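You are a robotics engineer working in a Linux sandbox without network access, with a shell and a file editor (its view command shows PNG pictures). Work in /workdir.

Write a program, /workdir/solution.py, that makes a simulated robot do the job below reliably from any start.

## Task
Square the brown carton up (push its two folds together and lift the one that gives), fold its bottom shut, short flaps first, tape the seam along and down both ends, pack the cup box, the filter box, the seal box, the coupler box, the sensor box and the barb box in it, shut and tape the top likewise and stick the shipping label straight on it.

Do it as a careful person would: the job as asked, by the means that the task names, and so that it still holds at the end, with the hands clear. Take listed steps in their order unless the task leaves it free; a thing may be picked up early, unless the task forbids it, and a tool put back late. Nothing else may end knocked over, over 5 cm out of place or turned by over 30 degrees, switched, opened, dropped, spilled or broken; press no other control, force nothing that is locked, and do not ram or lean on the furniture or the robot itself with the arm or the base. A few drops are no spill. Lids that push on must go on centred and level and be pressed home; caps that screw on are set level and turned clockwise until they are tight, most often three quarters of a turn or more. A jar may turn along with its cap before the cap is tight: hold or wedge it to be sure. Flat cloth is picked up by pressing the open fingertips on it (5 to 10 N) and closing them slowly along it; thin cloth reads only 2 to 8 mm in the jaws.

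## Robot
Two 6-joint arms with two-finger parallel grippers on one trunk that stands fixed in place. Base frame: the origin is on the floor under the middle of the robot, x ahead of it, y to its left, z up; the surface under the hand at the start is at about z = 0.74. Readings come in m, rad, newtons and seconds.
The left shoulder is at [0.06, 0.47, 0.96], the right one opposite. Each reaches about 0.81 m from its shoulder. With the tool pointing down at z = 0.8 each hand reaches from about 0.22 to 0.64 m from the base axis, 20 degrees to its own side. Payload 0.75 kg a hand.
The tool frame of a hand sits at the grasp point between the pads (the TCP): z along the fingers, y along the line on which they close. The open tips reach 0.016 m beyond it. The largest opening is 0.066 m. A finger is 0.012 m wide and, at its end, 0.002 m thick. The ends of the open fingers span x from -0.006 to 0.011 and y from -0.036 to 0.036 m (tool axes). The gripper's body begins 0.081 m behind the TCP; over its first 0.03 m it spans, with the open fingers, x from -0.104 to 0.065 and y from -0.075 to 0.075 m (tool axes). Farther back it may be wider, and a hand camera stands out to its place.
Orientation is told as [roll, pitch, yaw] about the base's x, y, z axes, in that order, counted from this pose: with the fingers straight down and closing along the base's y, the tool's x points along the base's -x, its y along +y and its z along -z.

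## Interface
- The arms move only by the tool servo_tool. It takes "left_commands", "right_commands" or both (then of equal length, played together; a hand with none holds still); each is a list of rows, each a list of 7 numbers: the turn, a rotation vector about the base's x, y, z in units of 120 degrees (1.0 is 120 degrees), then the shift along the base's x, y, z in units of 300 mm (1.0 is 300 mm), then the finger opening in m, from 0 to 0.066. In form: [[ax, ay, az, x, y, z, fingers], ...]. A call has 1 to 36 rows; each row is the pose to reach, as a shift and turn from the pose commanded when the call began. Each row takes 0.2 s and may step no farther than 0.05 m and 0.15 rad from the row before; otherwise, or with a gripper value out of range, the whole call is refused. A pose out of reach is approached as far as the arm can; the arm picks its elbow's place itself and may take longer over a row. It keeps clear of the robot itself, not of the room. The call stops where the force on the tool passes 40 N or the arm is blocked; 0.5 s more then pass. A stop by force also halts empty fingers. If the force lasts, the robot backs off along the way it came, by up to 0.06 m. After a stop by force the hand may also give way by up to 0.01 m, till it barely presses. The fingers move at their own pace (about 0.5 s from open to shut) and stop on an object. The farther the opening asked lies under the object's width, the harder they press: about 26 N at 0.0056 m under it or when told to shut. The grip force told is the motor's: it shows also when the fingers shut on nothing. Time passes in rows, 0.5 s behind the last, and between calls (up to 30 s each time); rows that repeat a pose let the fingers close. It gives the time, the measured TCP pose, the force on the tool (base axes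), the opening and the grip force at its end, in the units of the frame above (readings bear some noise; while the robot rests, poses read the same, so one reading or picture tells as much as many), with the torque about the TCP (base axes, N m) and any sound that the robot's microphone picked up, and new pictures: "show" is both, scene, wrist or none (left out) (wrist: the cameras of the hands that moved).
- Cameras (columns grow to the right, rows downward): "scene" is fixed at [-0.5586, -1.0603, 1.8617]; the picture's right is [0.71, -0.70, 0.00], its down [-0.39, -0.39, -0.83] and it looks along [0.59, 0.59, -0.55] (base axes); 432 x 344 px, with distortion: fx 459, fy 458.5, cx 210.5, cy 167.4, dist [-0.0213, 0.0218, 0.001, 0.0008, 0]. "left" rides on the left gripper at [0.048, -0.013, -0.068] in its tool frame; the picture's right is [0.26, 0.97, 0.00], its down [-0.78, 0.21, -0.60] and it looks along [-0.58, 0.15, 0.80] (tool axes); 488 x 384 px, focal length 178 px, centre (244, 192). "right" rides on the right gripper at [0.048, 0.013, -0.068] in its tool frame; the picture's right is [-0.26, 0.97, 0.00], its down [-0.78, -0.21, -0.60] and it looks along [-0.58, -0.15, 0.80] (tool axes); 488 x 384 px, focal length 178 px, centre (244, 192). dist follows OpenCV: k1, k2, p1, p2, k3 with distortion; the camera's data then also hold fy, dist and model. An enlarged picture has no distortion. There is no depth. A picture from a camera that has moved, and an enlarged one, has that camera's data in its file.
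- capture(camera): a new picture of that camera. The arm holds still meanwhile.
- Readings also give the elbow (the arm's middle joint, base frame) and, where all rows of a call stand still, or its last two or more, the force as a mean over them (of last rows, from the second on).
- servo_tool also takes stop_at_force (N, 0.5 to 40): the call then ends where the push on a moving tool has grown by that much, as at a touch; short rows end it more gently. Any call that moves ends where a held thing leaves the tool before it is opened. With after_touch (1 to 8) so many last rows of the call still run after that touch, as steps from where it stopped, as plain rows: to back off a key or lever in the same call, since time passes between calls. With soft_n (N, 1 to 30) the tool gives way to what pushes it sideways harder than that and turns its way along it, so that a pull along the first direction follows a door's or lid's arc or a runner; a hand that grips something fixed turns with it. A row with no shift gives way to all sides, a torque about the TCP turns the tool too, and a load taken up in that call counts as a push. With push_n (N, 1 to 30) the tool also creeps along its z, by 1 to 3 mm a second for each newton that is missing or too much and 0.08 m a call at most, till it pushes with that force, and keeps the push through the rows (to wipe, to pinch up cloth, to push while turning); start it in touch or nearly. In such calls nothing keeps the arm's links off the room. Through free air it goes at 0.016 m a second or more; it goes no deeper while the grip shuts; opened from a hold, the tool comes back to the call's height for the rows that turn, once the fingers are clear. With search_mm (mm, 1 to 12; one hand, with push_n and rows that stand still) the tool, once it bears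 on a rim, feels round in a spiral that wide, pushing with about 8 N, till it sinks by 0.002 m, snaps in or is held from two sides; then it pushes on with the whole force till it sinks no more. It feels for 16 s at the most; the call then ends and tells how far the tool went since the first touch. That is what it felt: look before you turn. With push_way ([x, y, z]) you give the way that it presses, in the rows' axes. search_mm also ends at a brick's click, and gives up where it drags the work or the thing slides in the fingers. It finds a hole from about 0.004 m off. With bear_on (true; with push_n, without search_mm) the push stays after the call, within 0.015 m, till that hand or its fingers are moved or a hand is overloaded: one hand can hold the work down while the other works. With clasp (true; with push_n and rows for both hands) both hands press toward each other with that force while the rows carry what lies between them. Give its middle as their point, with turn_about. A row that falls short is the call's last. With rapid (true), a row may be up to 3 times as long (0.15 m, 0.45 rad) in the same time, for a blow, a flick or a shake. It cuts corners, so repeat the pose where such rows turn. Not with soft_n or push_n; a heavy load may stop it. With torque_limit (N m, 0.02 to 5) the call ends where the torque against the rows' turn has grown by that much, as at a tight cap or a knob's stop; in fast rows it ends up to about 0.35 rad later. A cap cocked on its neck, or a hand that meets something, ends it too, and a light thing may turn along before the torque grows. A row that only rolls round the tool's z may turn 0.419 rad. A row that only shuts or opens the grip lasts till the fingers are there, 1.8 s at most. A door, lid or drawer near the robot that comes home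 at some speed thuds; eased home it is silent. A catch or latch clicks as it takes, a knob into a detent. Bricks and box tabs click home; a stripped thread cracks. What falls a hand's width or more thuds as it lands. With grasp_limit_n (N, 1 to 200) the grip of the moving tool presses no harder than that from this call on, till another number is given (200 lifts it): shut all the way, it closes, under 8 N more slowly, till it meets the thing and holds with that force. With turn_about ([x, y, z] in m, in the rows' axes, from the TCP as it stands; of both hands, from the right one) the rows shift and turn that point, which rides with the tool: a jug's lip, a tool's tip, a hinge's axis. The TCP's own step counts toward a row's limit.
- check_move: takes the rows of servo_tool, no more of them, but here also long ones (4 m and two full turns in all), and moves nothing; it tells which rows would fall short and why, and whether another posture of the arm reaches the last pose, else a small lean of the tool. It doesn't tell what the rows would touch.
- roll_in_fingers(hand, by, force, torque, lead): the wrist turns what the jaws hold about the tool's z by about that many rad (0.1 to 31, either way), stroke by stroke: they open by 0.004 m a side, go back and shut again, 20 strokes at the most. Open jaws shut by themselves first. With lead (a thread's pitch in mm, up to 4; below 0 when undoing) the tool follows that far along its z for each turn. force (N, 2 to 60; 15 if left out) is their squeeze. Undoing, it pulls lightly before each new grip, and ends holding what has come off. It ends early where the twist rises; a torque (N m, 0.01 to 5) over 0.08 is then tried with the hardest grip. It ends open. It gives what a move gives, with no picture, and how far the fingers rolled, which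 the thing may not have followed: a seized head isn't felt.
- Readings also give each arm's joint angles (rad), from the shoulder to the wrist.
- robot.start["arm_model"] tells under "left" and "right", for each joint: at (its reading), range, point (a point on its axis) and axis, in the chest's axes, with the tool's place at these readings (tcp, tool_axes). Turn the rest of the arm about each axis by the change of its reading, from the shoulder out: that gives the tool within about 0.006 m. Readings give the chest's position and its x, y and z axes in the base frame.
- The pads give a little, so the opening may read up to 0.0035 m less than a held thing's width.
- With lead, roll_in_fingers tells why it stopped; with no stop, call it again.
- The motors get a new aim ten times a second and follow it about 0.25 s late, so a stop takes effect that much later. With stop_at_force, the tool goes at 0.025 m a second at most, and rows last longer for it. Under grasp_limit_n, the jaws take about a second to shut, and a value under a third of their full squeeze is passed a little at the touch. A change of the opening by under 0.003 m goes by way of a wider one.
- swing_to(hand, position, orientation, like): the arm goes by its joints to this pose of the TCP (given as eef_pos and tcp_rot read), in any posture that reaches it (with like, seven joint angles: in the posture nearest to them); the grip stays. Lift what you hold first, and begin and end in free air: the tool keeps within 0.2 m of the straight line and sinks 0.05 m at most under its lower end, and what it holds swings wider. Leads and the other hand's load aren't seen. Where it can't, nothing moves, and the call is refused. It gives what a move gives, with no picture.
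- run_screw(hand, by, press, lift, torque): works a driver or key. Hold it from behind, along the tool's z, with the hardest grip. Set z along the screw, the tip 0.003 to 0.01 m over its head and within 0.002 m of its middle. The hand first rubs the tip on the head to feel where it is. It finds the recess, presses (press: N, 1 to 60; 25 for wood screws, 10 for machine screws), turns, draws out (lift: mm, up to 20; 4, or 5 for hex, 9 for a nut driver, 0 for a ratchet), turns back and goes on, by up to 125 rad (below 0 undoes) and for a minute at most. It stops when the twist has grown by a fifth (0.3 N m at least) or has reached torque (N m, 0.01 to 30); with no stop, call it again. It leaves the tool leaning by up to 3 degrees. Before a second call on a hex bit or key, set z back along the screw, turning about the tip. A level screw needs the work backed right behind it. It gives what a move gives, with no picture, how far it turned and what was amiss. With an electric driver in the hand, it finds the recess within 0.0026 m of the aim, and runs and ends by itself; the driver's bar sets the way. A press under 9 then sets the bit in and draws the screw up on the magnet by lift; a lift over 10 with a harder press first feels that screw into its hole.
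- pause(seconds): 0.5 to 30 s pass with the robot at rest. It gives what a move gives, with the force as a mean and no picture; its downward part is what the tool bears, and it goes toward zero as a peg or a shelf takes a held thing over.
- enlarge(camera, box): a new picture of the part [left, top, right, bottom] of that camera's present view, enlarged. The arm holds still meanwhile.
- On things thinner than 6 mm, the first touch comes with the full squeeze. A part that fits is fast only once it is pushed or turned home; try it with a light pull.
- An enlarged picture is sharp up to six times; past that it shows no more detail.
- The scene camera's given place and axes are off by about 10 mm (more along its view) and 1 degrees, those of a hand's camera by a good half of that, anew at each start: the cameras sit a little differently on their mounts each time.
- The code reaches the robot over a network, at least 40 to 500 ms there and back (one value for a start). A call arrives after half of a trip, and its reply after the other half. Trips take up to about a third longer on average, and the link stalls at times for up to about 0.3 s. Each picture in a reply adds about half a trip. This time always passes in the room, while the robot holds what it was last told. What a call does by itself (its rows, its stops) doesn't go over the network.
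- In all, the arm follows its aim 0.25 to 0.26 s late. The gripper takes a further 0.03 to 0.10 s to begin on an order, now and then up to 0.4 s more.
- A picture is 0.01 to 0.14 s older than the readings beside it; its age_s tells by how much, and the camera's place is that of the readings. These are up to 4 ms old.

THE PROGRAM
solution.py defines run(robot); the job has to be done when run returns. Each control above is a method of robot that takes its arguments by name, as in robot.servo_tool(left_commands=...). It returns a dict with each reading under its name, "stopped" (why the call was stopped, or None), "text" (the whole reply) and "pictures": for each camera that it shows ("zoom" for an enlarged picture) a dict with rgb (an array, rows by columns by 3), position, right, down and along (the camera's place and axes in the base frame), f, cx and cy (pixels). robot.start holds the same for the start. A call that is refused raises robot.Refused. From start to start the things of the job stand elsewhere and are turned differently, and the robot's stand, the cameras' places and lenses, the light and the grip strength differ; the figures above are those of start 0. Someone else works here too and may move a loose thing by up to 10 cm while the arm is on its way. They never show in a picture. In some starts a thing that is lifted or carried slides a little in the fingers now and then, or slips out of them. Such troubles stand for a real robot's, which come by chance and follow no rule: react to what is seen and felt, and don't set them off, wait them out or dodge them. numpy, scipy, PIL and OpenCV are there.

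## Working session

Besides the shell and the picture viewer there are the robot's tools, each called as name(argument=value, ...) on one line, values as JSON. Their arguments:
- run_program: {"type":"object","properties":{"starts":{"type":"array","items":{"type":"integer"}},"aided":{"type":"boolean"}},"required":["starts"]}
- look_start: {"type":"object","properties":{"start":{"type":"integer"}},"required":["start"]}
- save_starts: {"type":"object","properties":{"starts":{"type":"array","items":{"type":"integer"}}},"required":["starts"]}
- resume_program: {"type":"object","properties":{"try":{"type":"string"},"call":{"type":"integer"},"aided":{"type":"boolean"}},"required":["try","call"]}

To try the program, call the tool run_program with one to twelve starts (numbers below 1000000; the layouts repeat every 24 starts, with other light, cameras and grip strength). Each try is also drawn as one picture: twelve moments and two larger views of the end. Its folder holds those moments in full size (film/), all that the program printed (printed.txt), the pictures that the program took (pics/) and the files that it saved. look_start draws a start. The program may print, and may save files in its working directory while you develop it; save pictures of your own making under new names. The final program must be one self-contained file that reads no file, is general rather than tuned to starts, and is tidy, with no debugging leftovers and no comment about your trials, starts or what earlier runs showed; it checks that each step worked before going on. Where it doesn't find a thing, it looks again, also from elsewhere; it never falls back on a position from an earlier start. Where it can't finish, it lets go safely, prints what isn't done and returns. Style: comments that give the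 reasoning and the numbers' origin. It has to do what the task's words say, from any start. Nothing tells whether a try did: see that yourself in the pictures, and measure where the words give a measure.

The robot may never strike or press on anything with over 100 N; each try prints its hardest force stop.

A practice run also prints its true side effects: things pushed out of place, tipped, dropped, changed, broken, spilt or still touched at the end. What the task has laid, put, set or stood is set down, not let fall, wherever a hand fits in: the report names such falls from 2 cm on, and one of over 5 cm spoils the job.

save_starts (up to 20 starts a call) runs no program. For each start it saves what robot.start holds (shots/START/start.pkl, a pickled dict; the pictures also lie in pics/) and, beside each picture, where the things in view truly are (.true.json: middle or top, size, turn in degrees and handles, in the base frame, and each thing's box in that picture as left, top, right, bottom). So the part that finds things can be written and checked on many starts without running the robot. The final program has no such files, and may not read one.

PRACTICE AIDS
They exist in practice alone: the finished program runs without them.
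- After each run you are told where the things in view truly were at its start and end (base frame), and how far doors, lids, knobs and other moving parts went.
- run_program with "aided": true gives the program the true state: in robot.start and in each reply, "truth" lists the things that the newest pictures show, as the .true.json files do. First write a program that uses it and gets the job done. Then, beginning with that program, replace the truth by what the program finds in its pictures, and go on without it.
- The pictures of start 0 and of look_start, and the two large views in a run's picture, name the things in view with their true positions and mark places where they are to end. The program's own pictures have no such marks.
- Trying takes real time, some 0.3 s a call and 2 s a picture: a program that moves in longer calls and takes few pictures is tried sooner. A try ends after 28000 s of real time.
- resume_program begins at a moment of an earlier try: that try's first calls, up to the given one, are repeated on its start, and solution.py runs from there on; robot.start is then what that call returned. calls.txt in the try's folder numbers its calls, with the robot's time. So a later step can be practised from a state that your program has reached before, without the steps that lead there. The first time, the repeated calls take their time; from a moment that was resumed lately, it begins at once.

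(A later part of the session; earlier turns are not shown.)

run_program(starts=[1008,1010,1012,1014,1015,1017,1019,1020,1021,1022,1027,1028])

```text
start 1008: the program ran to its end; ended at 1215 s after 515 calls; force stops 0; side effects: none; picture: runs/101_start1008/film.png
truly, at the start (base frame, m): brown carton middle [0.403, 0.097, 0.742], turned -75.0 degrees; cup box middle [0.475, 0.491, 0.765], turned -142.0 degrees; brown carton inside top [0.363, 0.086, 0.823], turned -75.0 degrees; filter box middle [0.396, 0.436, 0.765], turned -149.0 degrees; seal box middle [0.52, 0.425, 0.765], turned -147.0 degrees; coupler box middle [0.441, 0.371, 0.765], turned -140.0 degrees; sensor box middle [0.566, 0.359, 0.765], turned -141.0 degrees; barb box middle [0.487, 0.305, 0.765], turned -148.0 degrees; shipping label middle [0.468, -0.473, 0.815], turned -106.0 degrees; brown carton back bottom flap middle [0.36, -0.081, 0.751], turned to 0.0 degrees (shut 90.0, open 0.0); brown carton front bottom flap middle [0.318, 0.074, 0.742], turned to 0.0 degrees (shut 90.0, open 0.0); brown carton left bottom flap middle [0.314, 0.104, 0.748], turned to 0.0 degrees (shut 90.0, open 0.0); brown carton back wall middle [0.446, -0.057, 0.751], turned to 178.0 degrees (shut 90.0, open 0.0); brown carton left wall middle [0.396, 0.126, 0.748], turned to 2.0 degrees (shut 90.0, open 0.0); brown carton back top flap middle [0.531, -0.034, 0.751], turned to 0.0 degrees (shut 90.0, open 0.0); brown carton front top flap middle [0.489, 0.12, 0.742], turned to 0.0 degrees (shut 90.0, open 0.0)
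truly, at the end (base frame, m): brown carton middle [0.436, 0.065, 0.79], turned -36.0 degrees; shipping label middle [0.372, -0.027, 0.84], turned -124.0 degrees; label feeder middle [0.493, -0.48, 0.777], turned -106.0 degrees; parts board middle [0.476, 0.404, 0.744], turned -145.0 degrees; red tape gun middle [0.443, -0.266, 0.769], turned -5.0 degrees
truly, parts that move: brown carton back bottom flap turns from 90 (shut) to 0 (open) degrees: 0 at the start, -1.2 to 90.3 on the way, 90 at the end; brown carton front bottom flap turns from 90 (shut) to 0 (open) degrees: 0 at the start, -1 to 90.3 on the way, 90 at the end; brown carton left bottom flap turns from 90 (shut) to 0 (open) degrees: 0 at the start, -2.4 to 92.9 on the way, 89.7 at the end; brown carton back wall turns from 90 (shut) to 0 (open) degrees: 178 at the start, 45 to 178 on the way, 91.3 at the end; brown carton left wall turns from 90 (shut) to 0 (open) degrees: 2 at the start, 2 to 121.7 on the way, 88.7 at the end; brown carton back top flap turns from 90 (shut) to 0 (open) degrees: 0 at the start, -83.6 to 90.3 on the way, 90.1 at the end; brown carton front top flap turns from 90 (shut) to 0 (open) degrees: 0 at the start, -84.6 to 90.3 on the way, 89.9 at the end; brown carton left top flap turns from 90 (shut) to 0 (open) degrees: 0 at the start, -65.6 to 94.4 on the way, 89.8 at the end
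Done.

start 1010: the program ran to its end; ended at 1203 s after 515 calls; force stops 0; side effects: none; picture: runs/101_start1010/film.png
truly, at the start (base frame, m): brown carton middle [0.478, 0.139, 0.742], turned -95.0 degrees; cup box middle [0.477, 0.472, 0.765], turned -56.0 degrees; brown carton inside top [0.436, 0.143, 0.823], turned -95.0 degrees; filter box middle [0.527, 0.39, 0.765], turned -63.0 degrees; seal box middle [0.545, 0.513, 0.765], turned -61.0 degrees; coupler box middle [0.595, 0.431, 0.765], turned -54.0 degrees; sensor box middle [0.613, 0.555, 0.765], turned -55.0 degrees; barb box middle [0.663, 0.473, 0.765], turned -62.0 degrees; shipping label middle [0.542, -0.483, 0.815], turned -72.0 degrees; brown carton back bottom flap middle [0.376, -0.012, 0.751], turned to 0.0 degrees (shut 90.0, open 0.0); brown carton back wall middle [0.464, -0.02, 0.751], turned to 178.0 degrees (shut 90.0, open 0.0); brown carton front bottom flap middle [0.39, 0.147, 0.742], turned to 0.0 degrees (shut 90.0, open 0.0); brown carton left bottom flap middle [0.396, 0.177, 0.748], turned to 0.0 degrees (shut 90.0, open 0.0); brown carton left wall middle [0.481, 0.169, 0.748], turned to 2.0 degrees (shut 90.0, open 0.0); brown carton back top flap middle [0.552, -0.028, 0.751], turned to 0.0 degrees (shut 90.0, open 0.0); parts board middle [0.563, 0.468, 0.744], turned -59.0 degrees
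truly, at the end (base frame, m): brown carton middle [0.508, 0.015, 0.79], turned -43.0 degrees; shipping label middle [0.433, -0.069, 0.84], turned -132.0 degrees; label feeder middle [0.567, -0.475, 0.777], turned -72.0 degrees; parts board middle [0.563, 0.468, 0.744], turned -59.0 degrees
truly, parts that move: brown carton back bottom flap turns from 90 (shut) to 0 (open) degrees: 0 at the start, -1.9 to 90.3 on the way, 90 at the end; brown carton back wall turns from 90 (shut) to 0 (open) degrees: 178 at the start, 45 to 178 on the way, 91.4 at the end; brown carton front bottom flap turns from 90 (shut) to 0 (open) degrees: 0 at the start, 0 to 90.3 on the way, 90 at the end; brown carton left bottom flap turns from 90 (shut) to 0 (open) degrees: 0 at the start, -2.7 to 92.7 on the way, 89.7 at the end; brown carton left wall turns from 90 (shut) to 0 (open) degrees: 2 at the start, 2 to 121.8 on the way, 88.6 at the end; brown carton back top flap turns from 90 (shut) to 0 (open) degrees: 0 at the start, -85.1 to 90.3 on the way, 90.1 at the end; brown carton left top flap turns from 90 (shut) to 0 (open) degrees: 0 at the start, -61.8 to 95.9 on the way, 89.8 at the end; brown carton front top flap turns from 90 (shut) to 0 (open) degrees: 0 at the start, -86.2 to 90.3 on the way, 89.9 at the end
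Done.

start 1012: the program ran to its end; ended at 1366 s after 514 calls; force stops 0; side effects: none; picture: runs/101_start1012/film.png
truly, at the start (base frame, m): brown carton middle [0.487, 0.06, 0.742], turned -96.0 degrees; cup box middle [0.569, 0.304, 0.765], turned 72.0 degrees; brown carton inside top [0.446, 0.065, 0.823], turned -96.0 degrees; filter box middle [0.603, 0.394, 0.765], turned 65.0 degrees; seal box middle [0.494, 0.333, 0.765], turned 67.0 degrees; coupler box middle [0.529, 0.423, 0.765], turned 74.0 degrees; sensor box middle [0.42, 0.362, 0.765], turned 73.0 degrees; barb box middle [0.454, 0.451, 0.765], turned 66.0 degrees; shipping label middle [0.541, -0.46, 0.815], turned -81.0 degrees; parts board middle [0.519, 0.375, 0.744], turned 69.0 degrees; brown carton back bottom flap middle [0.382, -0.089, 0.751], turned to 0.0 degrees (shut 90.0, open 0.0); brown carton right bottom flap middle [0.382, -0.12, 0.745], turned to -0.0 degrees (shut 90.0, open 0.0); brown carton front bottom flap middle [0.399, 0.07, 0.742], turned to 0.0 degrees (shut 90.0, open 0.0); brown carton left bottom flap middle [0.406, 0.099, 0.748], turned to 0.0 degrees (shut 90.0, open 0.0); brown carton back wall middle [0.47, -0.099, 0.751], turned to 178.0 degrees (shut 90.0, open 0.0); brown carton right wall middle [0.467, -0.129, 0.745], turned to 2.0 degrees (shut 90.0, open 0.0)
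truly, at the end (base frame, m): brown carton middle [0.521, 0.009, 0.79], turned -43.0 degrees; shipping label middle [0.446, -0.077, 0.84], turned -132.0 degrees; label feeder middle [0.567, -0.456, 0.777], turned -81.0 degrees; parts board middle [0.519, 0.375, 0.744], turned 69.0 degrees; red tape gun middle [0.543, -0.294, 0.769], turned -2.0 degrees
truly, parts that move: brown carton back bottom flap turns from 90 (shut) to 0 (open) degrees: 0 at the start, -4 to 90.3 on the way, 90 at the end; brown carton right bottom flap turns from 90 (shut) to 0 (open) degrees: -0 at the start, -4.5 to 96.2 on the way, 89.7 at the end; brown carton front bottom flap turns from 90 (shut) to 0 (open) degrees: 0 at the start, 0 to 90.3 on the way, 90 at the end; brown carton left bottom flap turns from 90 (shut) to 0 (open) degrees: 0 at the start, -6 to 94.7 on the way, 89.7 at the end; brown carton back wall turns from 90 (shut) to 0 (open) degrees: 178 at the start, 45 to 178 on the way, 91.6 at the end; brown carton right wall turns from 90 (shut) to 0 (open) degrees: 2 at the start, 2 to 135 on the way, 88.4 at the end; brown carton left wall turns from 90 (shut) to 0 (open) degrees: 2 at the start, 2 to 123 on the way, 88.4 at the end; brown carton back top flap turns from 90 (shut) to 0 (open) degrees: 0 at the start, -85.4 to 90.3 on the way, 90.1 at the end
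Done.

start 1014: the program ran to its end; ended at 1354 s after 528 calls; force stops 0; side effects: none; picture: runs/101_start1014/film.png
truly, at the start (base frame, m): brown carton middle [0.444, 0.104, 0.742], turned -99.0 degrees; cup box middle [0.437, 0.527, 0.765], turned -139.0 degrees; brown carton inside top [0.402, 0.11, 0.823], turned -99.0 degrees; filter box middle [0.361, 0.468, 0.765], turned -146.0 degrees; seal box middle [0.486, 0.465, 0.765], turned -144.0 degrees; coupler box middle [0.411, 0.405, 0.765], turned -137.0 degrees; sensor box middle [0.536, 0.402, 0.765], turned -138.0 degrees; barb box middle [0.461, 0.342, 0.765], turned -145.0 degrees; shipping label middle [0.41, -0.472, 0.815], turned -78.0 degrees; brown carton back bottom flap middle [0.33, -0.04, 0.751], turned to 0.0 degrees (shut 90.0, open 0.0); brown carton front bottom flap middle [0.356, 0.118, 0.742], turned to 0.0 degrees (shut 90.0, open 0.0); brown carton left bottom flap middle [0.365, 0.147, 0.748], turned to 0.0 degrees (shut 90.0, open 0.0); brown carton back wall middle [0.418, -0.054, 0.751], turned to 178.0 degrees (shut 90.0, open 0.0); parts board middle [0.444, 0.441, 0.744], turned -142.0 degrees; brown carton left wall middle [0.449, 0.133, 0.748], turned to 2.0 degrees (shut 90.0, open 0.0); brown carton back top flap middle [0.506, -0.069, 0.751], turned to 0.0 degrees (shut 90.0, open 0.0)
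truly, at the end (base frame, m): brown carton middle [0.444, 0.072, 0.79], turned -36.0 degrees; shipping label middle [0.381, -0.02, 0.84], turned -125.0 degrees; label feeder middle [0.436, -0.467, 0.777], turned -78.0 degrees; parts board middle [0.444, 0.441, 0.744], turned -142.0 degrees; red tape gun middle [0.463, -0.266, 0.769], turned 3.0 degrees
truly, parts that move: brown carton back bottom flap turns from 90 (shut) to 0 (open) degrees: 0 at the start, -2 to 90.3 on the way, 90 at the end; brown carton front bottom flap turns from 90 (shut) to 0 (open) degrees: 0 at the start, -1 to 90.3 on the way, 90 at the end; brown carton left bottom flap turns from 90 (shut) to 0 (open) degrees: 0 at the start, -4.9 to 94.2 on the way, 89.7 at the end; brown carton back wall turns from 90 (shut) to 0 (open) degrees: 178 at the start, 45 to 178 on the way, 91.4 at the end; brown carton left wall turns from 90 (shut) to 0 (open) degrees: 2 at the start, 2 to 121.8 on the way, 88.6 at the end; brown carton back top flap turns from 90 (shut) to 0 (open) degrees: 0 at the start, -84.2 to 90.3 on the way, 90.1 at the end; brown carton left top flap turns from 90 (shut) to 0 (open) degrees: 0 at the start, -63 to 95.6 on the way, 89.8 at the end; brown carton front top flap turns from 90 (shut) to 0 (open) degrees: 0 at the start, -85.9 to 90.3 on the way, 89.9 at the end
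Trying to pack the cup box: the cup box is not in the hand.
Done.

start 1015: the program ran to its end; ended at 1249 s after 518 calls; force stops 0; side effects: none; picture: runs/101_start1015/film.png
truly, at the start (base frame, m): brown carton middle [0.48, 0.125, 0.742], turned -93.0 degrees; cup box middle [0.495, 0.463, 0.765], turned -90.0 degrees; brown carton inside top [0.438, 0.127, 0.823], turned -93.0 degrees; filter box middle [0.49, 0.367, 0.765], turned -97.0 degrees; seal box middle [0.575, 0.458, 0.765], turned -95.0 degrees; coupler box middle [0.57, 0.363, 0.765], turned -88.0 degrees; sensor box middle [0.655, 0.454, 0.765], turned -89.0 degrees; barb box middle [0.65, 0.358, 0.765], turned -96.0 degrees; shipping label middle [0.428, -0.396, 0.815], turned -88.0 degrees; brown carton back bottom flap middle [0.384, -0.03, 0.751], turned to 0.0 degrees (shut 90.0, open 0.0); brown carton front bottom flap middle [0.391, 0.13, 0.742], turned to 0.0 degrees (shut 90.0, open 0.0); brown carton left bottom flap middle [0.397, 0.159, 0.748], turned to 0.0 degrees (shut 90.0, open 0.0); brown carton back wall middle [0.473, -0.034, 0.751], turned to 178.0 degrees (shut 90.0, open 0.0); parts board middle [0.564, 0.411, 0.744], turned -93.0 degrees; brown carton left wall middle [0.481, 0.155, 0.748], turned to 2.0 degrees (shut 90.0, open 0.0); brown carton back top flap middle [0.561, -0.038, 0.751], turned to 0.0 degrees (shut 90.0, open 0.0)
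truly, at the end (base frame, m): brown carton middle [0.43, 0.07, 0.79], turned -35.0 degrees; shipping label middle [0.367, -0.027, 0.84], turned -123.0 degrees; label feeder middle [0.453, -0.395, 0.777], turned -88.0 degrees; red tape gun middle [0.469, -0.239, 0.769], turned -6.0 degrees; parts board middle [0.564, 0.411, 0.744], turned -93.0 degrees
truly, parts that move: brown carton back bottom flap turns from 90 (shut) to 0 (open) degrees: 0 at the start, -2.8 to 90.3 on the way, 90 at the end; brown carton front bottom flap turns from 90 (shut) to 0 (open) degrees: 0 at the start, -1.3 to 90.3 on the way, 90 at the end; brown carton left bottom flap turns from 90 (shut) to 0 (open) degrees: 0 at the start, -3.4 to 93.3 on the way, 89.7 at the end; brown carton back wall turns from 90 (shut) to 0 (open) degrees: 178 at the start, 45 to 178 on the way, 91.6 at the end; brown carton left wall turns from 90 (shut) to 0 (open) degrees: 2 at the start, 2 to 123.2 on the way, 88.4 at the end; brown carton back top flap turns from 90 (shut) to 0 (open) degrees: 0 at the start, -83.1 to 90.3 on the way, 90.1 at the end; brown carton left top flap turns from 90 (shut) to 0 (open) degrees: 0 at the start, -67.8 to 94.3 on the way, 89.8 at the end; brown carton front top flap turns from 90 (shut) to 0 (open) degrees: 0 at the start, -88.5 to 90.3 on the way, 90 at the end
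Done.

start 1017: the program ran to its end; ended at 1412 s after 516 calls; force stops 0; side effects: none; picture: runs/101_start1017/film.png
truly, at the start (base frame, m): brown carton middle [0.418, 0.127, 0.742], turned -89.0 degrees; cup box middle [0.606, 0.436, 0.765], turned 126.0 degrees; brown carton inside top [0.376, 0.126, 0.823], turned -89.0 degrees; filter box middle [0.553, 0.517, 0.765], turned 119.0 degrees; seal box middle [0.539, 0.392, 0.765], turned 121.0 degrees; coupler box middle [0.486, 0.473, 0.765], turned 128.0 degrees; sensor box middle [0.471, 0.349, 0.765], turned 127.0 degrees; barb box middle [0.419, 0.429, 0.765], turned 120.0 degrees; shipping label middle [0.504, -0.39, 0.815], turned -84.0 degrees; brown carton back bottom flap middle [0.332, -0.034, 0.751], turned to 0.0 degrees (shut 90.0, open 0.0); brown carton right bottom flap middle [0.336, -0.064, 0.745], turned to -0.0 degrees (shut 90.0, open 0.0); brown carton back wall middle [0.421, -0.033, 0.751], turned to 178.0 degrees (shut 90.0, open 0.0); brown carton front bottom flap middle [0.33, 0.126, 0.742], turned to 0.0 degrees (shut 90.0, open 0.0); brown carton right wall middle [0.421, -0.063, 0.745], turned to 2.0 degrees (shut 90.0, open 0.0); brown carton left bottom flap middle [0.333, 0.156, 0.748], turned to 0.0 degrees (shut 90.0, open 0.0); brown carton left wall middle [0.418, 0.157, 0.748], turned to 2.0 degrees (shut 90.0, open 0.0)
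truly, at the end (base frame, m): brown carton middle [0.442, 0.076, 0.79], turned -35.0 degrees; shipping label middle [0.378, -0.016, 0.84], turned -125.0 degrees; label feeder middle [0.53, -0.387, 0.777], turned -84.0 degrees; parts board middle [0.519, 0.437, 0.744], turned 123.0 degrees; red tape gun middle [0.445, -0.221, 0.769], turned -4.0 degrees
truly, parts that move: brown carton back bottom flap turns from 90 (shut) to 0 (open) degrees: 0 at the start, -0.3 to 90.3 on the way, 90 at the end; brown carton right bottom flap turns from 90 (shut) to 0 (open) degrees: -0 at the start, -0.2 to 95.4 on the way, 89.7 at the end; brown carton back wall turns from 90 (shut) to 0 (open) degrees: 178 at the start, 45 to 178 on the way, 91.3 at the end; brown carton front bottom flap turns from 90 (shut) to 0 (open) degrees: 0 at the start, 0 to 90.3 on the way, 90 at the end; brown carton right wall turns from 90 (shut) to 0 (open) degrees: 2 at the start, 2 to 135 on the way, 88.7 at the end; brown carton left bottom flap turns from 90 (shut) to 0 (open) degrees: 0 at the start, -1.4 to 93.2 on the way, 89.7 at the end; brown carton left wall turns from 90 (shut) to 0 (open) degrees: 2 at the start, 2 to 123.4 on the way, 88.7 at the end; brown carton left top flap turns from 90 (shut) to 0 (open) degrees: 0 at the start, -62.5 to 93.8 on the way, 89.7 at the end
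Done.

start 1019: the program ran to its end; ended at 1344 s after 522 calls; force stops 0; side effects: none; picture: runs/101_start1019/film.png
truly, at the start (base frame, m): cup box middle [0.444, 0.5, 0.765], turned -43.0 degrees; brown carton inside top [0.378, 0.221, 0.823], turned -103.0 degrees; filter box middle [0.51, 0.431, 0.765], turned -50.0 degrees; seal box middle [0.501, 0.556, 0.765], turned -48.0 degrees; coupler box middle [0.568, 0.487, 0.765], turned -41.0 degrees; sensor box middle [0.559, 0.612, 0.765], turned -42.0 degrees; barb box middle [0.625, 0.543, 0.765], turned -49.0 degrees; shipping label middle [0.427, -0.411, 0.815], turned -104.0 degrees; brown carton back bottom flap middle [0.296, 0.076, 0.751], turned to 0.0 degrees (shut 90.0, open 0.0); brown carton back wall middle [0.382, 0.055, 0.751], turned to 178.0 degrees (shut 90.0, open 0.0); brown carton back top flap middle [0.469, 0.035, 0.751], turned to 0.0 degrees (shut 90.0, open 0.0); brown carton left bottom flap middle [0.343, 0.26, 0.748], turned to 0.0 degrees (shut 90.0, open 0.0); brown carton front bottom flap middle [0.332, 0.231, 0.742], turned to 0.0 degrees (shut 90.0, open 0.0); brown carton left wall middle [0.426, 0.24, 0.748], turned to 2.0 degrees (shut 90.0, open 0.0); brown carton left top flap middle [0.508, 0.221, 0.748], turned to 0.0 degrees (shut 90.0, open 0.0); red tape gun middle [0.413, -0.22, 0.769], turned -16.0 degrees
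truly, at the end (base frame, m): brown carton middle [0.443, 0.093, 0.79], turned -35.0 degrees; shipping label middle [0.382, -0.002, 0.84], turned -122.0 degrees; label feeder middle [0.45, -0.417, 0.777], turned -104.0 degrees; red tape gun middle [0.422, -0.23, 0.769], turned -14.0 degrees; parts board middle [0.529, 0.516, 0.744], turned -46.0 degrees
truly, parts that move: brown carton back bottom flap turns from 90 (shut) to 0 (open) degrees: 0 at the start, -6.8 to 90.3 on the way, 90 at the end; brown carton back wall turns from 90 (shut) to 0 (open) degrees: 178 at the start, 45 to 178 on the way, 91.5 at the end; brown carton back top flap turns from 90 (shut) to 0 (open) degrees: 0 at the start, -86.2 to 90.3 on the way, 90.1 at the end; brown carton left bottom flap turns from 90 (shut) to 0 (open) degrees: 0 at the start, -10.5 to 97.2 on the way, 89.7 at the end; brown carton front bottom flap turns from 90 (shut) to 0 (open) degrees: 0 at the start, 0 to 90.3 on the way, 90 at the end; brown carton left wall turns from 90 (shut) to 0 (open) degrees: 2 at the start, 2 to 123.4 on the way, 88.5 at the end; brown carton left top flap turns from 90 (shut) to 0 (open) degrees: 0 at the start, -70.7 to 99.3 on the way, 89.8 at the end; brown carton front top flap turns from 90 (shut) to 0 (open) degrees: 0 at the start, -91.9 to 90.3 on the way, 89.9 at the end
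Done.

start 1020: the program ran to its end; ended at 1254 s after 515 calls; force stops 0; side effects: none; picture: runs/101_start1020/film.png
truly, at the start (base frame, m): brown carton middle [0.384, 0.071, 0.742], turned -89.0 degrees; cup box middle [0.457, 0.41, 0.765], turned -65.0 degrees; brown carton inside top [0.342, 0.07, 0.823], turned -89.0 degrees; filter box middle [0.493, 0.321, 0.765], turned -72.0 degrees; seal box middle [0.531, 0.44, 0.765], turned -70.0 degrees; coupler box middle [0.567, 0.351, 0.765], turned -63.0 degrees; sensor box middle [0.606, 0.47, 0.765], turned -64.0 degrees; barb box middle [0.641, 0.381, 0.765], turned -71.0 degrees; shipping label middle [0.415, -0.519, 0.815], turned -106.0 degrees; brown carton back wall middle [0.386, -0.089, 0.751], turned to 178.0 degrees (shut 90.0, open 0.0); brown carton back bottom flap middle [0.297, -0.091, 0.751], turned to 0.0 degrees (shut 90.0, open 0.0); brown carton right wall middle [0.387, -0.12, 0.745], turned to 2.0 degrees (shut 90.0, open 0.0); brown carton right bottom flap middle [0.302, -0.121, 0.745], turned to -0.0 degrees (shut 90.0, open 0.0); brown carton front bottom flap middle [0.295, 0.069, 0.742], turned to 0.0 degrees (shut 90.0, open 0.0); brown carton left wall middle [0.384, 0.101, 0.748], turned to 2.0 degrees (shut 90.0, open 0.0); brown carton left bottom flap middle [0.299, 0.1, 0.748], turned to 0.0 degrees (shut 90.0, open 0.0)
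truly, at the end (base frame, m): brown carton middle [0.438, 0.06, 0.79], turned -37.0 degrees; shipping label middle [0.371, -0.03, 0.84], turned -125.0 degrees; label feeder middle [0.44, -0.526, 0.777], turned -106.0 degrees; red tape gun middle [0.444, -0.337, 0.769], turned 3.0 degrees; parts board middle [0.542, 0.393, 0.744], turned -68.0 degrees
truly, parts that move: brown carton back wall turns from 90 (shut) to 0 (open) degrees: 178 at the start, 45 to 178 on the way, 91.3 at the end; brown carton back bottom flap turns from 90 (shut) to 0 (open) degrees: 0 at the start, -4 to 90.3 on the way, 90 at the end; brown carton right wall turns from 90 (shut) to 0 (open) degrees: 2 at the start, 2 to 135 on the way, 88.7 at the end; brown carton right bottom flap turns from 90 (shut) to 0 (open) degrees: -0 at the start, -0.7 to 95.6 on the way, 89.7 at the end; brown carton front bottom flap turns from 90 (shut) to 0 (open) degrees: 0 at the start, -1.3 to 90.3 on the way, 90 at the end; brown carton left wall turns from 90 (shut) to 0 (open) degrees: 2 at the start, 2 to 125.9 on the way, 88.7 at the end; brown carton left bottom flap turns from 90 (shut) to 0 (open) degrees: 0 at the start, -2.3 to 93.7 on the way, 89.7 at the end; brown carton back top flap turns from 90 (shut) to 0 (open) degrees: 0 at the start, -86.3 to 90.3 on the way, 90.2 at the end
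Done.

start 1021: the program ran to its end; ended at 1302 s after 522 calls; force stops 0; side effects: none; picture: runs/101_start1021/film.png
truly, at the start (base frame, m): brown carton middle [0.409, -0.036, 0.742], turned -65.0 degrees; cup box middle [0.46, 0.257, 0.765], turned -22.0 degrees; brown carton inside top [0.371, -0.054, 0.823], turned -65.0 degrees; filter box middle [0.546, 0.216, 0.765], turned -29.0 degrees; seal box middle [0.494, 0.329, 0.765], turned -27.0 degrees; coupler box middle [0.581, 0.288, 0.765], turned -20.0 degrees; sensor box middle [0.528, 0.402, 0.765], turned -21.0 degrees; barb box middle [0.615, 0.36, 0.765], turned -28.0 degrees; shipping label middle [0.454, -0.542, 0.815], turned -105.0 degrees; brown carton left bottom flap middle [0.319, -0.046, 0.748], turned to 0.0 degrees (shut 90.0, open 0.0); brown carton front bottom flap middle [0.329, -0.075, 0.742], turned to 0.0 degrees (shut 90.0, open 0.0); brown carton left wall middle [0.396, -0.009, 0.748], turned to 2.0 degrees (shut 90.0, open 0.0); brown carton left top flap middle [0.473, 0.027, 0.748], turned to 0.0 degrees (shut 90.0, open 0.0); brown carton back bottom flap middle [0.397, -0.219, 0.751], turned to 0.0 degrees (shut 90.0, open 0.0); brown carton front top flap middle [0.489, 0.002, 0.742], turned to 0.0 degrees (shut 90.0, open 0.0); brown carton back wall middle [0.478, -0.181, 0.751], turned to 178.0 degrees (shut 90.0, open 0.0)
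truly, at the end (base frame, m): brown carton middle [0.443, 0.067, 0.79], turned -37.0 degrees; shipping label middle [0.376, -0.026, 0.84], turned -127.0 degrees; label feeder middle [0.479, -0.549, 0.777], turned -105.0 degrees; red tape gun middle [0.483, -0.377, 0.769], turned -3.0 degrees; parts board middle [0.534, 0.302, 0.744], turned -25.0 degrees
truly, parts that move: brown carton left bottom flap turns from 90 (shut) to 0 (open) degrees: 0 at the start, -3.7 to 94.4 on the way, 89.7 at the end; brown carton front bottom flap turns from 90 (shut) to 0 (open) degrees: 0 at the start, -0.9 to 90.3 on the way, 90 at the end; brown carton left wall turns from 90 (shut) to 0 (open) degrees: 2 at the start, 2 to 121.5 on the way, 88.4 at the end; brown carton left top flap turns from 90 (shut) to 0 (open) degrees: 0 at the start, -62.6 to 97.9 on the way, 89.8 at the end; brown carton back bottom flap turns from 90 (shut) to 0 (open) degrees: 0 at the start, -4.8 to 90.3 on the way, 90 at the end; brown carton front top flap turns from 90 (shut) to 0 (open) degrees: 0 at the start, -87.6 to 90.3 on the way, 89.9 at the end; brown carton back wall turns from 90 (shut) to 0 (open) degrees: 178 at the start, 45 to 178 on the way, 91.6 at the end; brown carton back top flap turns from 90 (shut) to 0 (open) degrees: 0 at the start, -85 to 90.3 on the way, 90.1 at the end
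Done.

start 1022: the program ran to its end; ended at 1315 s after 514 calls; force stops 0; side effects: none; picture: runs/101_start1022/film.png
truly, at the start (base frame, m): brown carton middle [0.457, 0.161, 0.742], turned -91.0 degrees; cup box middle [0.569, 0.465, 0.765], turned -74.0 degrees; brown carton inside top [0.415, 0.162, 0.823], turned -91.0 degrees; filter box middle [0.59, 0.371, 0.765], turned -81.0 degrees; seal box middle [0.647, 0.482, 0.765], turned -79.0 degrees; coupler box middle [0.668, 0.389, 0.765], turned -72.0 degrees; sensor box middle [0.725, 0.5, 0.765], turned -73.0 degrees; barb box middle [0.746, 0.406, 0.765], turned -80.0 degrees; shipping label middle [0.503, -0.415, 0.815], turned -114.0 degrees; brown carton back bottom flap middle [0.366, 0.003, 0.751], turned to 0.0 degrees (shut 90.0, open 0.0); brown carton back wall middle [0.454, 0.001, 0.751], turned to 178.0 degrees (shut 90.0, open 0.0); brown carton front bottom flap middle [0.369, 0.162, 0.742], turned to 0.0 degrees (shut 90.0, open 0.0); brown carton left bottom flap middle [0.373, 0.193, 0.748], turned to 0.0 degrees (shut 90.0, open 0.0); brown carton back top flap middle [0.543, -0.001, 0.751], turned to 0.0 degrees (shut 90.0, open 0.0); brown carton left wall middle [0.458, 0.191, 0.748], turned to 2.0 degrees (shut 90.0, open 0.0); parts board middle [0.649, 0.434, 0.744], turned -77.0 degrees
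truly, at the end (base frame, m): brown carton middle [0.463, 0.054, 0.79], turned -37.0 degrees; shipping label middle [0.399, -0.037, 0.84], turned -126.0 degrees; label feeder middle [0.527, -0.426, 0.777], turned -114.0 degrees; red tape gun middle [0.523, -0.245, 0.769], turned 2.0 degrees
truly, parts that move: brown carton back bottom flap turns from 90 (shut) to 0 (open) degrees: 0 at the start, -3.5 to 90.3 on the way, 90 at the end; brown carton back wall turns from 90 (shut) to 0 (open) degrees: 178 at the start, 45 to 178 on the way, 91.5 at the end; brown carton front bottom flap turns from 90 (shut) to 0 (open) degrees: 0 at the start, -0.3 to 90.3 on the way, 90 at the end; brown carton left bottom flap turns from 90 (shut) to 0 (open) degrees: 0 at the start, -4 to 94.9 on the way, 89.7 at the end; brown carton back top flap turns from 90 (shut) to 0 (open) degrees: 0 at the start, -85.6 to 90.3 on the way, 90.2 at the end; brown carton left wall turns from 90 (shut) to 0 (open) degrees: 2 at the start, 2 to 123.7 on the way, 88.5 at the end; brown carton left top flap turns from 90 (shut) to 0 (open) degrees: 0 at the start, -71.3 to 96.7 on the way, 89.9 at the end; brown carton front top flap turns from 90 (shut) to 0 (open) degrees: 0 at the start, -90.8 to 90.3 on the way, 90 at the end
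Done.

start 1027: the program ran to its end; ended at 1343 s after 514 calls; force stops 0; side effects: none; picture: runs/101_start1027/film.png
truly, at the start (base frame, m): cup box middle [0.673, 0.538, 0.765], turned -171.0 degrees; brown carton inside top [0.467, 0.18, 0.823], turned -90.0 degrees; filter box middle [0.577, 0.527, 0.765], turned -178.0 degrees; seal box middle [0.681, 0.458, 0.765], turned -176.0 degrees; coupler box middle [0.586, 0.448, 0.765], turned -169.0 degrees; sensor box middle [0.69, 0.379, 0.765], turned -170.0 degrees; barb box middle [0.595, 0.368, 0.765], turned -177.0 degrees; shipping label middle [0.47, -0.457, 0.815], turned -72.0 degrees; brown carton back bottom flap middle [0.421, 0.02, 0.751], turned to 0.0 degrees (shut 90.0, open 0.0); brown carton right bottom flap middle [0.425, -0.01, 0.745], turned to -0.0 degrees (shut 90.0, open 0.0); brown carton front bottom flap middle [0.421, 0.18, 0.742], turned to 0.0 degrees (shut 90.0, open 0.0); brown carton left bottom flap middle [0.424, 0.21, 0.748], turned to 0.0 degrees (shut 90.0, open 0.0); brown carton back wall middle [0.51, 0.02, 0.751], turned to 178.0 degrees (shut 90.0, open 0.0); brown carton left wall middle [0.509, 0.21, 0.748], turned to 2.0 degrees (shut 90.0, open 0.0); brown carton back top flap middle [0.599, 0.02, 0.751], turned to 0.0 degrees (shut 90.0, open 0.0); brown carton front top flap middle [0.598, 0.18, 0.742], turned to 0.0 degrees (shut 90.0, open 0.0)
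truly, at the end (base frame, m): brown carton middle [0.456, 0.048, 0.79], turned -39.0 degrees; shipping label middle [0.387, -0.041, 0.84], turned -127.0 degrees; label feeder middle [0.494, -0.449, 0.777], turned -72.0 degrees; red tape gun middle [0.52, -0.292, 0.769], turned 6.0 degrees
truly, parts that move: brown carton back bottom flap turns from 90 (shut) to 0 (open) degrees: 0 at the start, -0.2 to 90.3 on the way, 90 at the end; brown carton right bottom flap turns from 90 (shut) to 0 (open) degrees: -0 at the start, -0 to 97.4 on the way, 89.7 at the end; brown carton front bottom flap turns from 90 (shut) to 0 (open) degrees: 0 at the start, -0.1 to 90.3 on the way, 90 at the end; brown carton left bottom flap turns from 90 (shut) to 0 (open) degrees: 0 at the start, -0.2 to 93.6 on the way, 89.7 at the end; brown carton back wall turns from 90 (shut) to 0 (open) degrees: 178 at the start, 45 to 178 on the way, 91.3 at the end; brown carton left wall turns from 90 (shut) to 0 (open) degrees: 2 at the start, 2 to 122.8 on the way, 88.7 at the end; brown carton back top flap turns from 90 (shut) to 0 (open) degrees: 0 at the start, -85.3 to 90.3 on the way, 90.1 at the end; brown carton front top flap turns from 90 (shut) to 0 (open) degrees: 0 at the start, -86.7 to 90.3 on the way, 89.9 at the end
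Done.

start 1028: the program ran to its end; ended at 1330 s after 523 calls; force stops 0; side effects: none; picture: runs/101_start1028/film.png
truly, at the start (base frame, m): brown carton middle [0.409, 0.059, 0.742], turned -74.0 degrees; cup box middle [0.599, 0.407, 0.765], turned 135.0 degrees; brown carton inside top [0.369, 0.047, 0.823], turned -74.0 degrees; filter box middle [0.535, 0.478, 0.765], turned 128.0 degrees; seal box middle [0.539, 0.354, 0.765], turned 130.0 degrees; coupler box middle [0.475, 0.425, 0.765], turned 137.0 degrees; sensor box middle [0.479, 0.3, 0.765], turned 136.0 degrees; barb box middle [0.416, 0.372, 0.765], turned 129.0 degrees; shipping label middle [0.409, -0.455, 0.815], turned -89.0 degrees; brown carton left bottom flap middle [0.319, 0.064, 0.748], turned to 0.0 degrees (shut 90.0, open 0.0); brown carton front bottom flap middle [0.324, 0.034, 0.742], turned to 0.0 degrees (shut 90.0, open 0.0); brown carton left wall middle [0.401, 0.088, 0.748], turned to 2.0 degrees (shut 90.0, open 0.0); brown carton back bottom flap middle [0.369, -0.119, 0.751], turned to 0.0 degrees (shut 90.0, open 0.0); brown carton back wall middle [0.454, -0.094, 0.751], turned to 178.0 degrees (shut 90.0, open 0.0); brown carton left top flap middle [0.482, 0.112, 0.748], turned to 0.0 degrees (shut 90.0, open 0.0); brown carton front top flap middle [0.495, 0.084, 0.742], turned to 0.0 degrees (shut 90.0, open 0.0)
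truly, at the end (base frame, m): brown carton middle [0.436, 0.068, 0.79], turned -34.0 degrees; shipping label middle [0.373, -0.028, 0.84], turned -123.0 degrees; label feeder middle [0.435, -0.455, 0.777], turned -89.0 degrees; red tape gun middle [0.438, -0.291, 0.769], turned 11.0 degrees; parts board middle [0.513, 0.395, 0.744], turned 132.0 degrees
truly, parts that move: brown carton left bottom flap turns from 90 (shut) to 0 (open) degrees: 0 at the start, -2.1 to 91.4 on the way, 89.7 at the end; brown carton front bottom flap turns from 90 (shut) to 0 (open) degrees: 0 at the start, 0 to 90.3 on the way, 90 at the end; brown carton left wall turns from 90 (shut) to 0 (open) degrees: 2 at the start, 2 to 121.7 on the way, 88.6 at the end; brown carton back bottom flap turns from 90 (shut) to 0 (open) degrees: 0 at the start, -2.8 to 90.3 on the way, 90 at the end; brown carton back wall turns from 90 (shut) to 0 (open) degrees: 178 at the start, 45 to 178 on the way, 91.4 at the end; brown carton left top flap turns from 90 (shut) to 0 (open) degrees: 0 at the start, -67.4 to 93.7 on the way, 89.7 at the end; brown carton front top flap turns from 90 (shut) to 0 (open) degrees: 0 at the start, -86.3 to 90.3 on the way, 89.9 at the end; brown carton right top flap turns from 90 (shut) to 0 (open) degrees: -0 at the start, -65.6 to 96.4 on the way, 89.7 at the end
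Done.
```

```bash
cd /workdir; for d in runs/101_*; do echo "== $d: $(cat $d/printed.txt | cut -c1-140 | tr '\n' '|')"; done; ls runs/101_start1008/pics | wc -l; cat $(ls runs/101_start1008/pics/*.json | tail -1)
```

```text
== runs/101_start1008: Done.|
== runs/101_start1010: Done.|
== runs/101_start1012: Done.|
== runs/101_start1014: Trying to pack the cup box: the cup box is not in the hand.|Done.|
== runs/101_start1015: Done.|
== runs/101_start1017: Done.|
== runs/101_start1019: Done.|
== runs/101_start1020: Done.|
== runs/101_start1021: Done.|
== runs/101_start1022: Done.|
== runs/101_start1027: Done.|
== runs/101_start1028: Done.|
210
{"position": [0.2651, -0.0179, 1.0654], "right": [0.2898, 0.957, 0.0133], "down": [0.6328, -0.2021, 0.7475], "along": [0.7181, -0.2082, -0.6642], "f": 178.5, "cx": 244.0, "cy": 192.0, "age_s": 0.041}
```

```bash
cd /workdir && md5sum solution.py && wc -l solution.py && ls runs | tail -15 && ls runs/101_start1008 && cat runs/101_start1008/printed.txt && ls runs/101_start1008/pics | head -250 | tr '\n' ' ' && cat tools/mont.py
```

```text
73536789ba8d798aef273d529c8a8f1b  solution.py
1830 solution.py
100_start46
100_start58
100_start71
101_start1008
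101_start1010
101_start1012
101_start1014
101_start1015
101_start1017
101_start1019
101_start1020
101_start1021
101_start1022
101_start1027
101_start1028
calls.txt
film
film.png
pics
printed.txt
solution.py
Done.
000_left.json 000_left.png 000_right.json 000_right.png 000_scene.json 000_scene.png 005_left.json 005_left.png 006_right.json 006_right.png 009_left.json 009_left.png 010_right.json 010_right.png 016_left.json 016_left.png 017_right.json 017_right.png 026_left.json 026_left.png 027_right.json 027_right.png 033_left.json 033_left.png 034_right.json 034_right.png 037_left.json 037_left.png 038_right.json 038_right.png 040_left.json 040_left.png 041_right.json 041_right.png 044_left.json 044_left.png 045_right.json 045_right.png 047_left.json 047_left.png 048_right.json 048_right.png 054_left.json 054_left.png 055_right.json 055_right.png 058_left.json 058_left.png 059_right.json 059_right.png 061_left.json 061_left.png 062_right.json 062_right.png 069_left.json 069_left.png 070_right.json 070_right.png 075_left.json 075_left.png 076_right.json 076_right.png 083_left.json 083_left.png 084_right.json 084_right.png 087_left.json 087_left.png 088_right.json 088_right.png 095_left.json 095_left.png 096_right.json 096_right.png 119_left.json 119_left.png 120_right.json 120_right.png 130_left.json 130_left.png 131_right.json 131_right.png 133_left.json 133_left.png 134_right.json 134_right.png 144_left.json 144_left.png 145_right.json 145_right.png 147_left.json 147_left.png 148_right.json 148_right.png 158_left.json 158_left.png 159_right.json 159_right.png 161_left.json 161_left.png 162_right.json 162_right.png 196_right.json 196_right.png 198_right.json 198_right.png 208_right.json 208_right.png 261_right.json 261_right.png 272_right.json 272_right.png 274_left.json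 274_left.png 275_right.json 275_right.png 279_left.json 279_left.png 280_right.json 280_right.png 283_left.json 283_left.png 284_right.json 284_right.png 294_left.json 294_left.png 295_right.json 295_right.png 297_left.json 297_left.png 298_right.json 298_right.png 314_left.json 314_left.png 315_right.json 315_right.png 317_left.json 317_left.png 318_right.json 318_right.png 334_left.json 334_left.png 335_right.json 335_right.png 338_left.json 338_left.png 347_left.json 347_left.png 350_left.json 350_left.png 359_left.json 359_left.png 361_left.json 361_left.png 371_left.json 371_left.png 373_left.json 373_left.png 382_left.json 382_left.png 384_left.json 384_left.png 394_left.json 394_left.png 396_left.json 396_left.png 406_left.json 406_left.png 408_left.json 408_left.png 409_right.json 409_right.png 418_left.json 418_left.png 419_right.json 419_right.png 421_left.json 421_left.png 422_right.json 422_right.png 455_right.json 455_right.png 457_right.json 457_right.png 467_right.json 467_right.png 515_right.json 515_right.png 526_right.json 526_right.png 528_left.json 528_left.png 529_right.json 529_right.png 531_left.json 531_left.png 532_right.json 532_right.png 534_left.json 534_left.png 535_right.json 535_right.png 537_right.json 537_right.png 567_left.json 567_left.png 568_right.json 568_right.png 570_right.json 570_right.png #!/usr/bin/env python3
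"""mont.py cols width file... -> /tmp/m.png"""
import sys
from PIL import Image, ImageDraw
cols=int(sys.argv[1]); w=int(sys.argv[2]); fs=sys.argv[3:]
if not fs: sys.exit()
h=int(w*0.79)
M=Image.new('RGB',(w*cols,h*((len(fs)+cols-1)//cols)))
for i,f in enumerate(fs):
    im=Image.open(f).convert('RGB'); s=min(w/im.size[0],h/im.size[1])
    im=im.resize((int(im.size[0]*s),int(im.size[1]*s)),Image.LANCZOS)
    ImageDraw.Draw(im).text((3,3),'/'.join(f.replace('/pics','').split('/')[-2:]),fill=(255,255,0))
    M.paste(im,((i%cols)*w,(i//cols)*h))
M.save('/tmp/m.png')
```

```bash
cd /workdir && R=runs/101_start1008/pics; python3 tools/mont.py 4 420 $R/261_right.png $R/272_right.png $R/274_left.png $R/275_right.png $R/279_left.png $R/280_right.png $R/283_left.png $R/284_right.png $R/408_left.png $R/409_right.png $R/528_left.png $R/529_right.png $R/531_left.png $R/532_right.png $R/567_left.png $R/570_right.png; grep -n "def " solution.py | sed -n 1,200p
```

```text
30:def cos(angle):
34:def sin(angle):
38:def unit(v):
42:def heading(v):
46:def spin(axis, rad):
56:def yawed(angle):
60:def turned(axis, angle):
64:def rotvec(R):
68:def axes(z, x=None, y=None):
109:def shifted(pose, by, **changes):
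113:def backed(pose, by, **changes):
118:def between(a, b, t):
126:    def __init__(self, name):
141:    def unload(self):
144:    def chain(self, q):
157:    def now(self):
161:    def solve(self, pose, bend=1):
178:    def follow(self, pose, last):
202:    def rehearse(self, poses, bend):
216:    def entry(self, poses, bends=(1, -1)):
221:    def raised(self, q, floor):
232:    def aim(self, posture, moved):
237:        def torque(at, force):
249:    def halt(self, reading):
254:    def adopt(self, posture):
262:    def __init__(self, robot):
271:    def note(self, reply):
279:    def anchor(self, arm):
291:    def play(self, tracks, rest=0):
314:    def give_up(self, arms, reason):
320:    def send(self, arms, rows):
353:    def fly(self, tracks):
371:    def move(self, paths, step=0.03, rest=0):
388:    def grip(self, arms, gap):
391:    def travel(self, goals, floor):
400:    def approach(self, paths, floor, bends=(1, -1)):
406:    def glide(self, arm, via, path):
423:    def look(self, arms):
448:    def __init__(self, arm, picture):
461:    def locate(self):
467:    def project(self, points):
472:def features(view):
485:def calibrate(arms, views):
504:    def misses(x):
539:def grey_of(views):
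545:def evidence(view, colour):
552:    def disc(width):
576:def contrast(faces, views, maps):
596:def find(views, colour, shape, guess, pitch, span=0):
604:    def misfit(x):
607:    def refine(x, size):
619:def table_edge(views):
623:    def step(line):
637:def prism(outline, low, high):
643:def oblong(length, width):
647:def placed(faces, x, y, yaw):
688:    def __init__(self, x, y, azimuth, rim):
693:    def way(self, s, n, z=0.0):
696:    def at(self, s, n, z=0.0):
699:    def local(self, point):
702:    def toward(self, spot, t):
705:    def leaning(self, to_s, to_n, x):
709:    def on_short(self, end, angle, out, off=0.0, n=0.0):
714:    def on_long(self, side, angle, out, off=0.0, s=0.0):
718:    def faces(self, short, long):
727:def sleeve(x, y, azimuth, shear):
736:def small_box(colour):
742:def lying_gun(x, y, yaw):
747:def gun_frame(nose, down, roll):
753:def fallen_gun(views, around):
759:    def posed(faces, x, y, z, yaw, pitch, roll=0):
781:def seated_gun(forward, deeper, droop, pry):
792:def gun_seat(view, hand, seat):
797:    def held(points, *values):
819:def taped(view, carton):
831:def covered(view, middle, yaw):
838:def flat_label(x, y, yaw, height=FEEDER):
861:def one_finger(point, R, gap, side, push=ZERO):
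869:    def __init__(self, robot):
877:    def both(self, pose_of, values):
881:    def reach(self, paths, bends=(1, -1)):
884:    def park(self, arms):
889:    def view(self, arms, target, vantage):
899:    def seek(self, name, arms, target, vantages, colour, shape, guess, pitch, span, enough=0.6):
910:    def see_sleeve(self):
917:    def see_carton(self, shut=False):
921:        def shape(x, y, azimuth, short=90, long=90):
930:    def check_arrival(self, spot, shut=False):
936:    def check_hold(self):
942:    def see_held_carton(self):
950:    def see_gun(self):
954:    def see_fallen_gun(self):
964:    def see_label(self):
968:    def see_box(self, name):
973:    def survey(self):
989:    def chart(self, views):
1006:    def inside_edge(self, margin):
1009:    def room(self, points):
1016:    def squaring_spot(self):
1018:        def merit(spot):
1030:    def taping_spot(self):
1037:    def packing_spot(self):
1047:    def slide_flat(self, spot):
1049:        def pressing(side, t, height=0.0, force=6):
1059:    def square_up(self):
1078:    def crack_open(self, height):
1088:        def hand(side, angle=2.0, squeeze=0.0, down=0.0, out=-0.004, up=0.0):
1098:        def arc(force, *angles):
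1127:    def open_sleeve(self, slide):
1135:        def hand(side, angle, share=1.0):
1150:        def beside(side, out, up):
1166:    def feel_table(self):
1178:    def carry(self, hold, shares, force):
1180:        def clasp(side, share, lift=0.0, out=0.0, squeeze=force):
1194:    def stand_up(self):
1201:        def hold(side, share):
1212:    def pinch(self, stand, end, angle, gap):
1217:    def pinch_short_flaps(self, paths):
1222:    def release_flaps(self):
1226:    def bring_to_gun(self):
1233:        def hold(side, v):
1247:    def turn_back(self):
1253:        def hold(side, share):
1261:    def turn_over(self):
1268:        def hold(side, share):
1281:    def fold_short_flaps(self):
1285:        def pushing(side, angle, off=0.0, force=CREASE):
1303:    def on_near_flap(self, angle, off=0.0, force=1.35 * CREASE):
1310:    def fold_long_flaps(self):
1319:        def pinching(angle, gap=0.0, push=ZERO):
1339:    def refold_near_flap(self):
1347:    def hold_seam(self):
1351:        def far(angle, off=0.0):
1370:    def shut_on_gun(self, grasp):
1376:    def release_gun(self):
1380:    def sliding_home(self):
1385:    def lifting_home(self, middle, nose, roll):
1409:    def fetch_gun(self):
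1425:    def take_gun(self):
1440:    def hold_gun(self, *seat):
1447:    def see_seat(self):
1451:    def wielding(self, roller, G, push=ZERO):
1456:    def gun_way(self):
1474:    def withdraw_gun(self):
1485:    def lay_gun_down(self):
1494:    def return_gun(self):
1503:    def roller(self, s, z, lean, skew=0.0, push=ZERO):
1509:    def feel_pry(self, way):
1514:    def roll(self, stations, inward):
1535:    def ease(self):
1542:    def start_tape(self, lean, first, lane):
1566:    def run_tape(self):
1596:    def check_tape(self):
1605:    def shut_and_tape(self):
1625:    def spread_flaps(self):
1635:        def pushing(side, angle, off=0.0, force=4.0):
1652:    def in_carton(self, s, n):
1657:    def box_grasp(self, x, y, yaw):
1673:    def pack(self, name):
1698:    def set_box_down(self, place):
1708:    def on_label(self, middle, yaw, tilt, gap=0.0):
1721:    def take_label(self):
1734:    def lay_label(self):
1753:    def press_label(self):
1764:    def stick_label(self):
1776:    def steps(self):
1787:    def let_go(self, arms):
1807:    def succeeds(self, name, step):
1815:    def attempt(self, name, step, arms):
1825:def run(robot):
```

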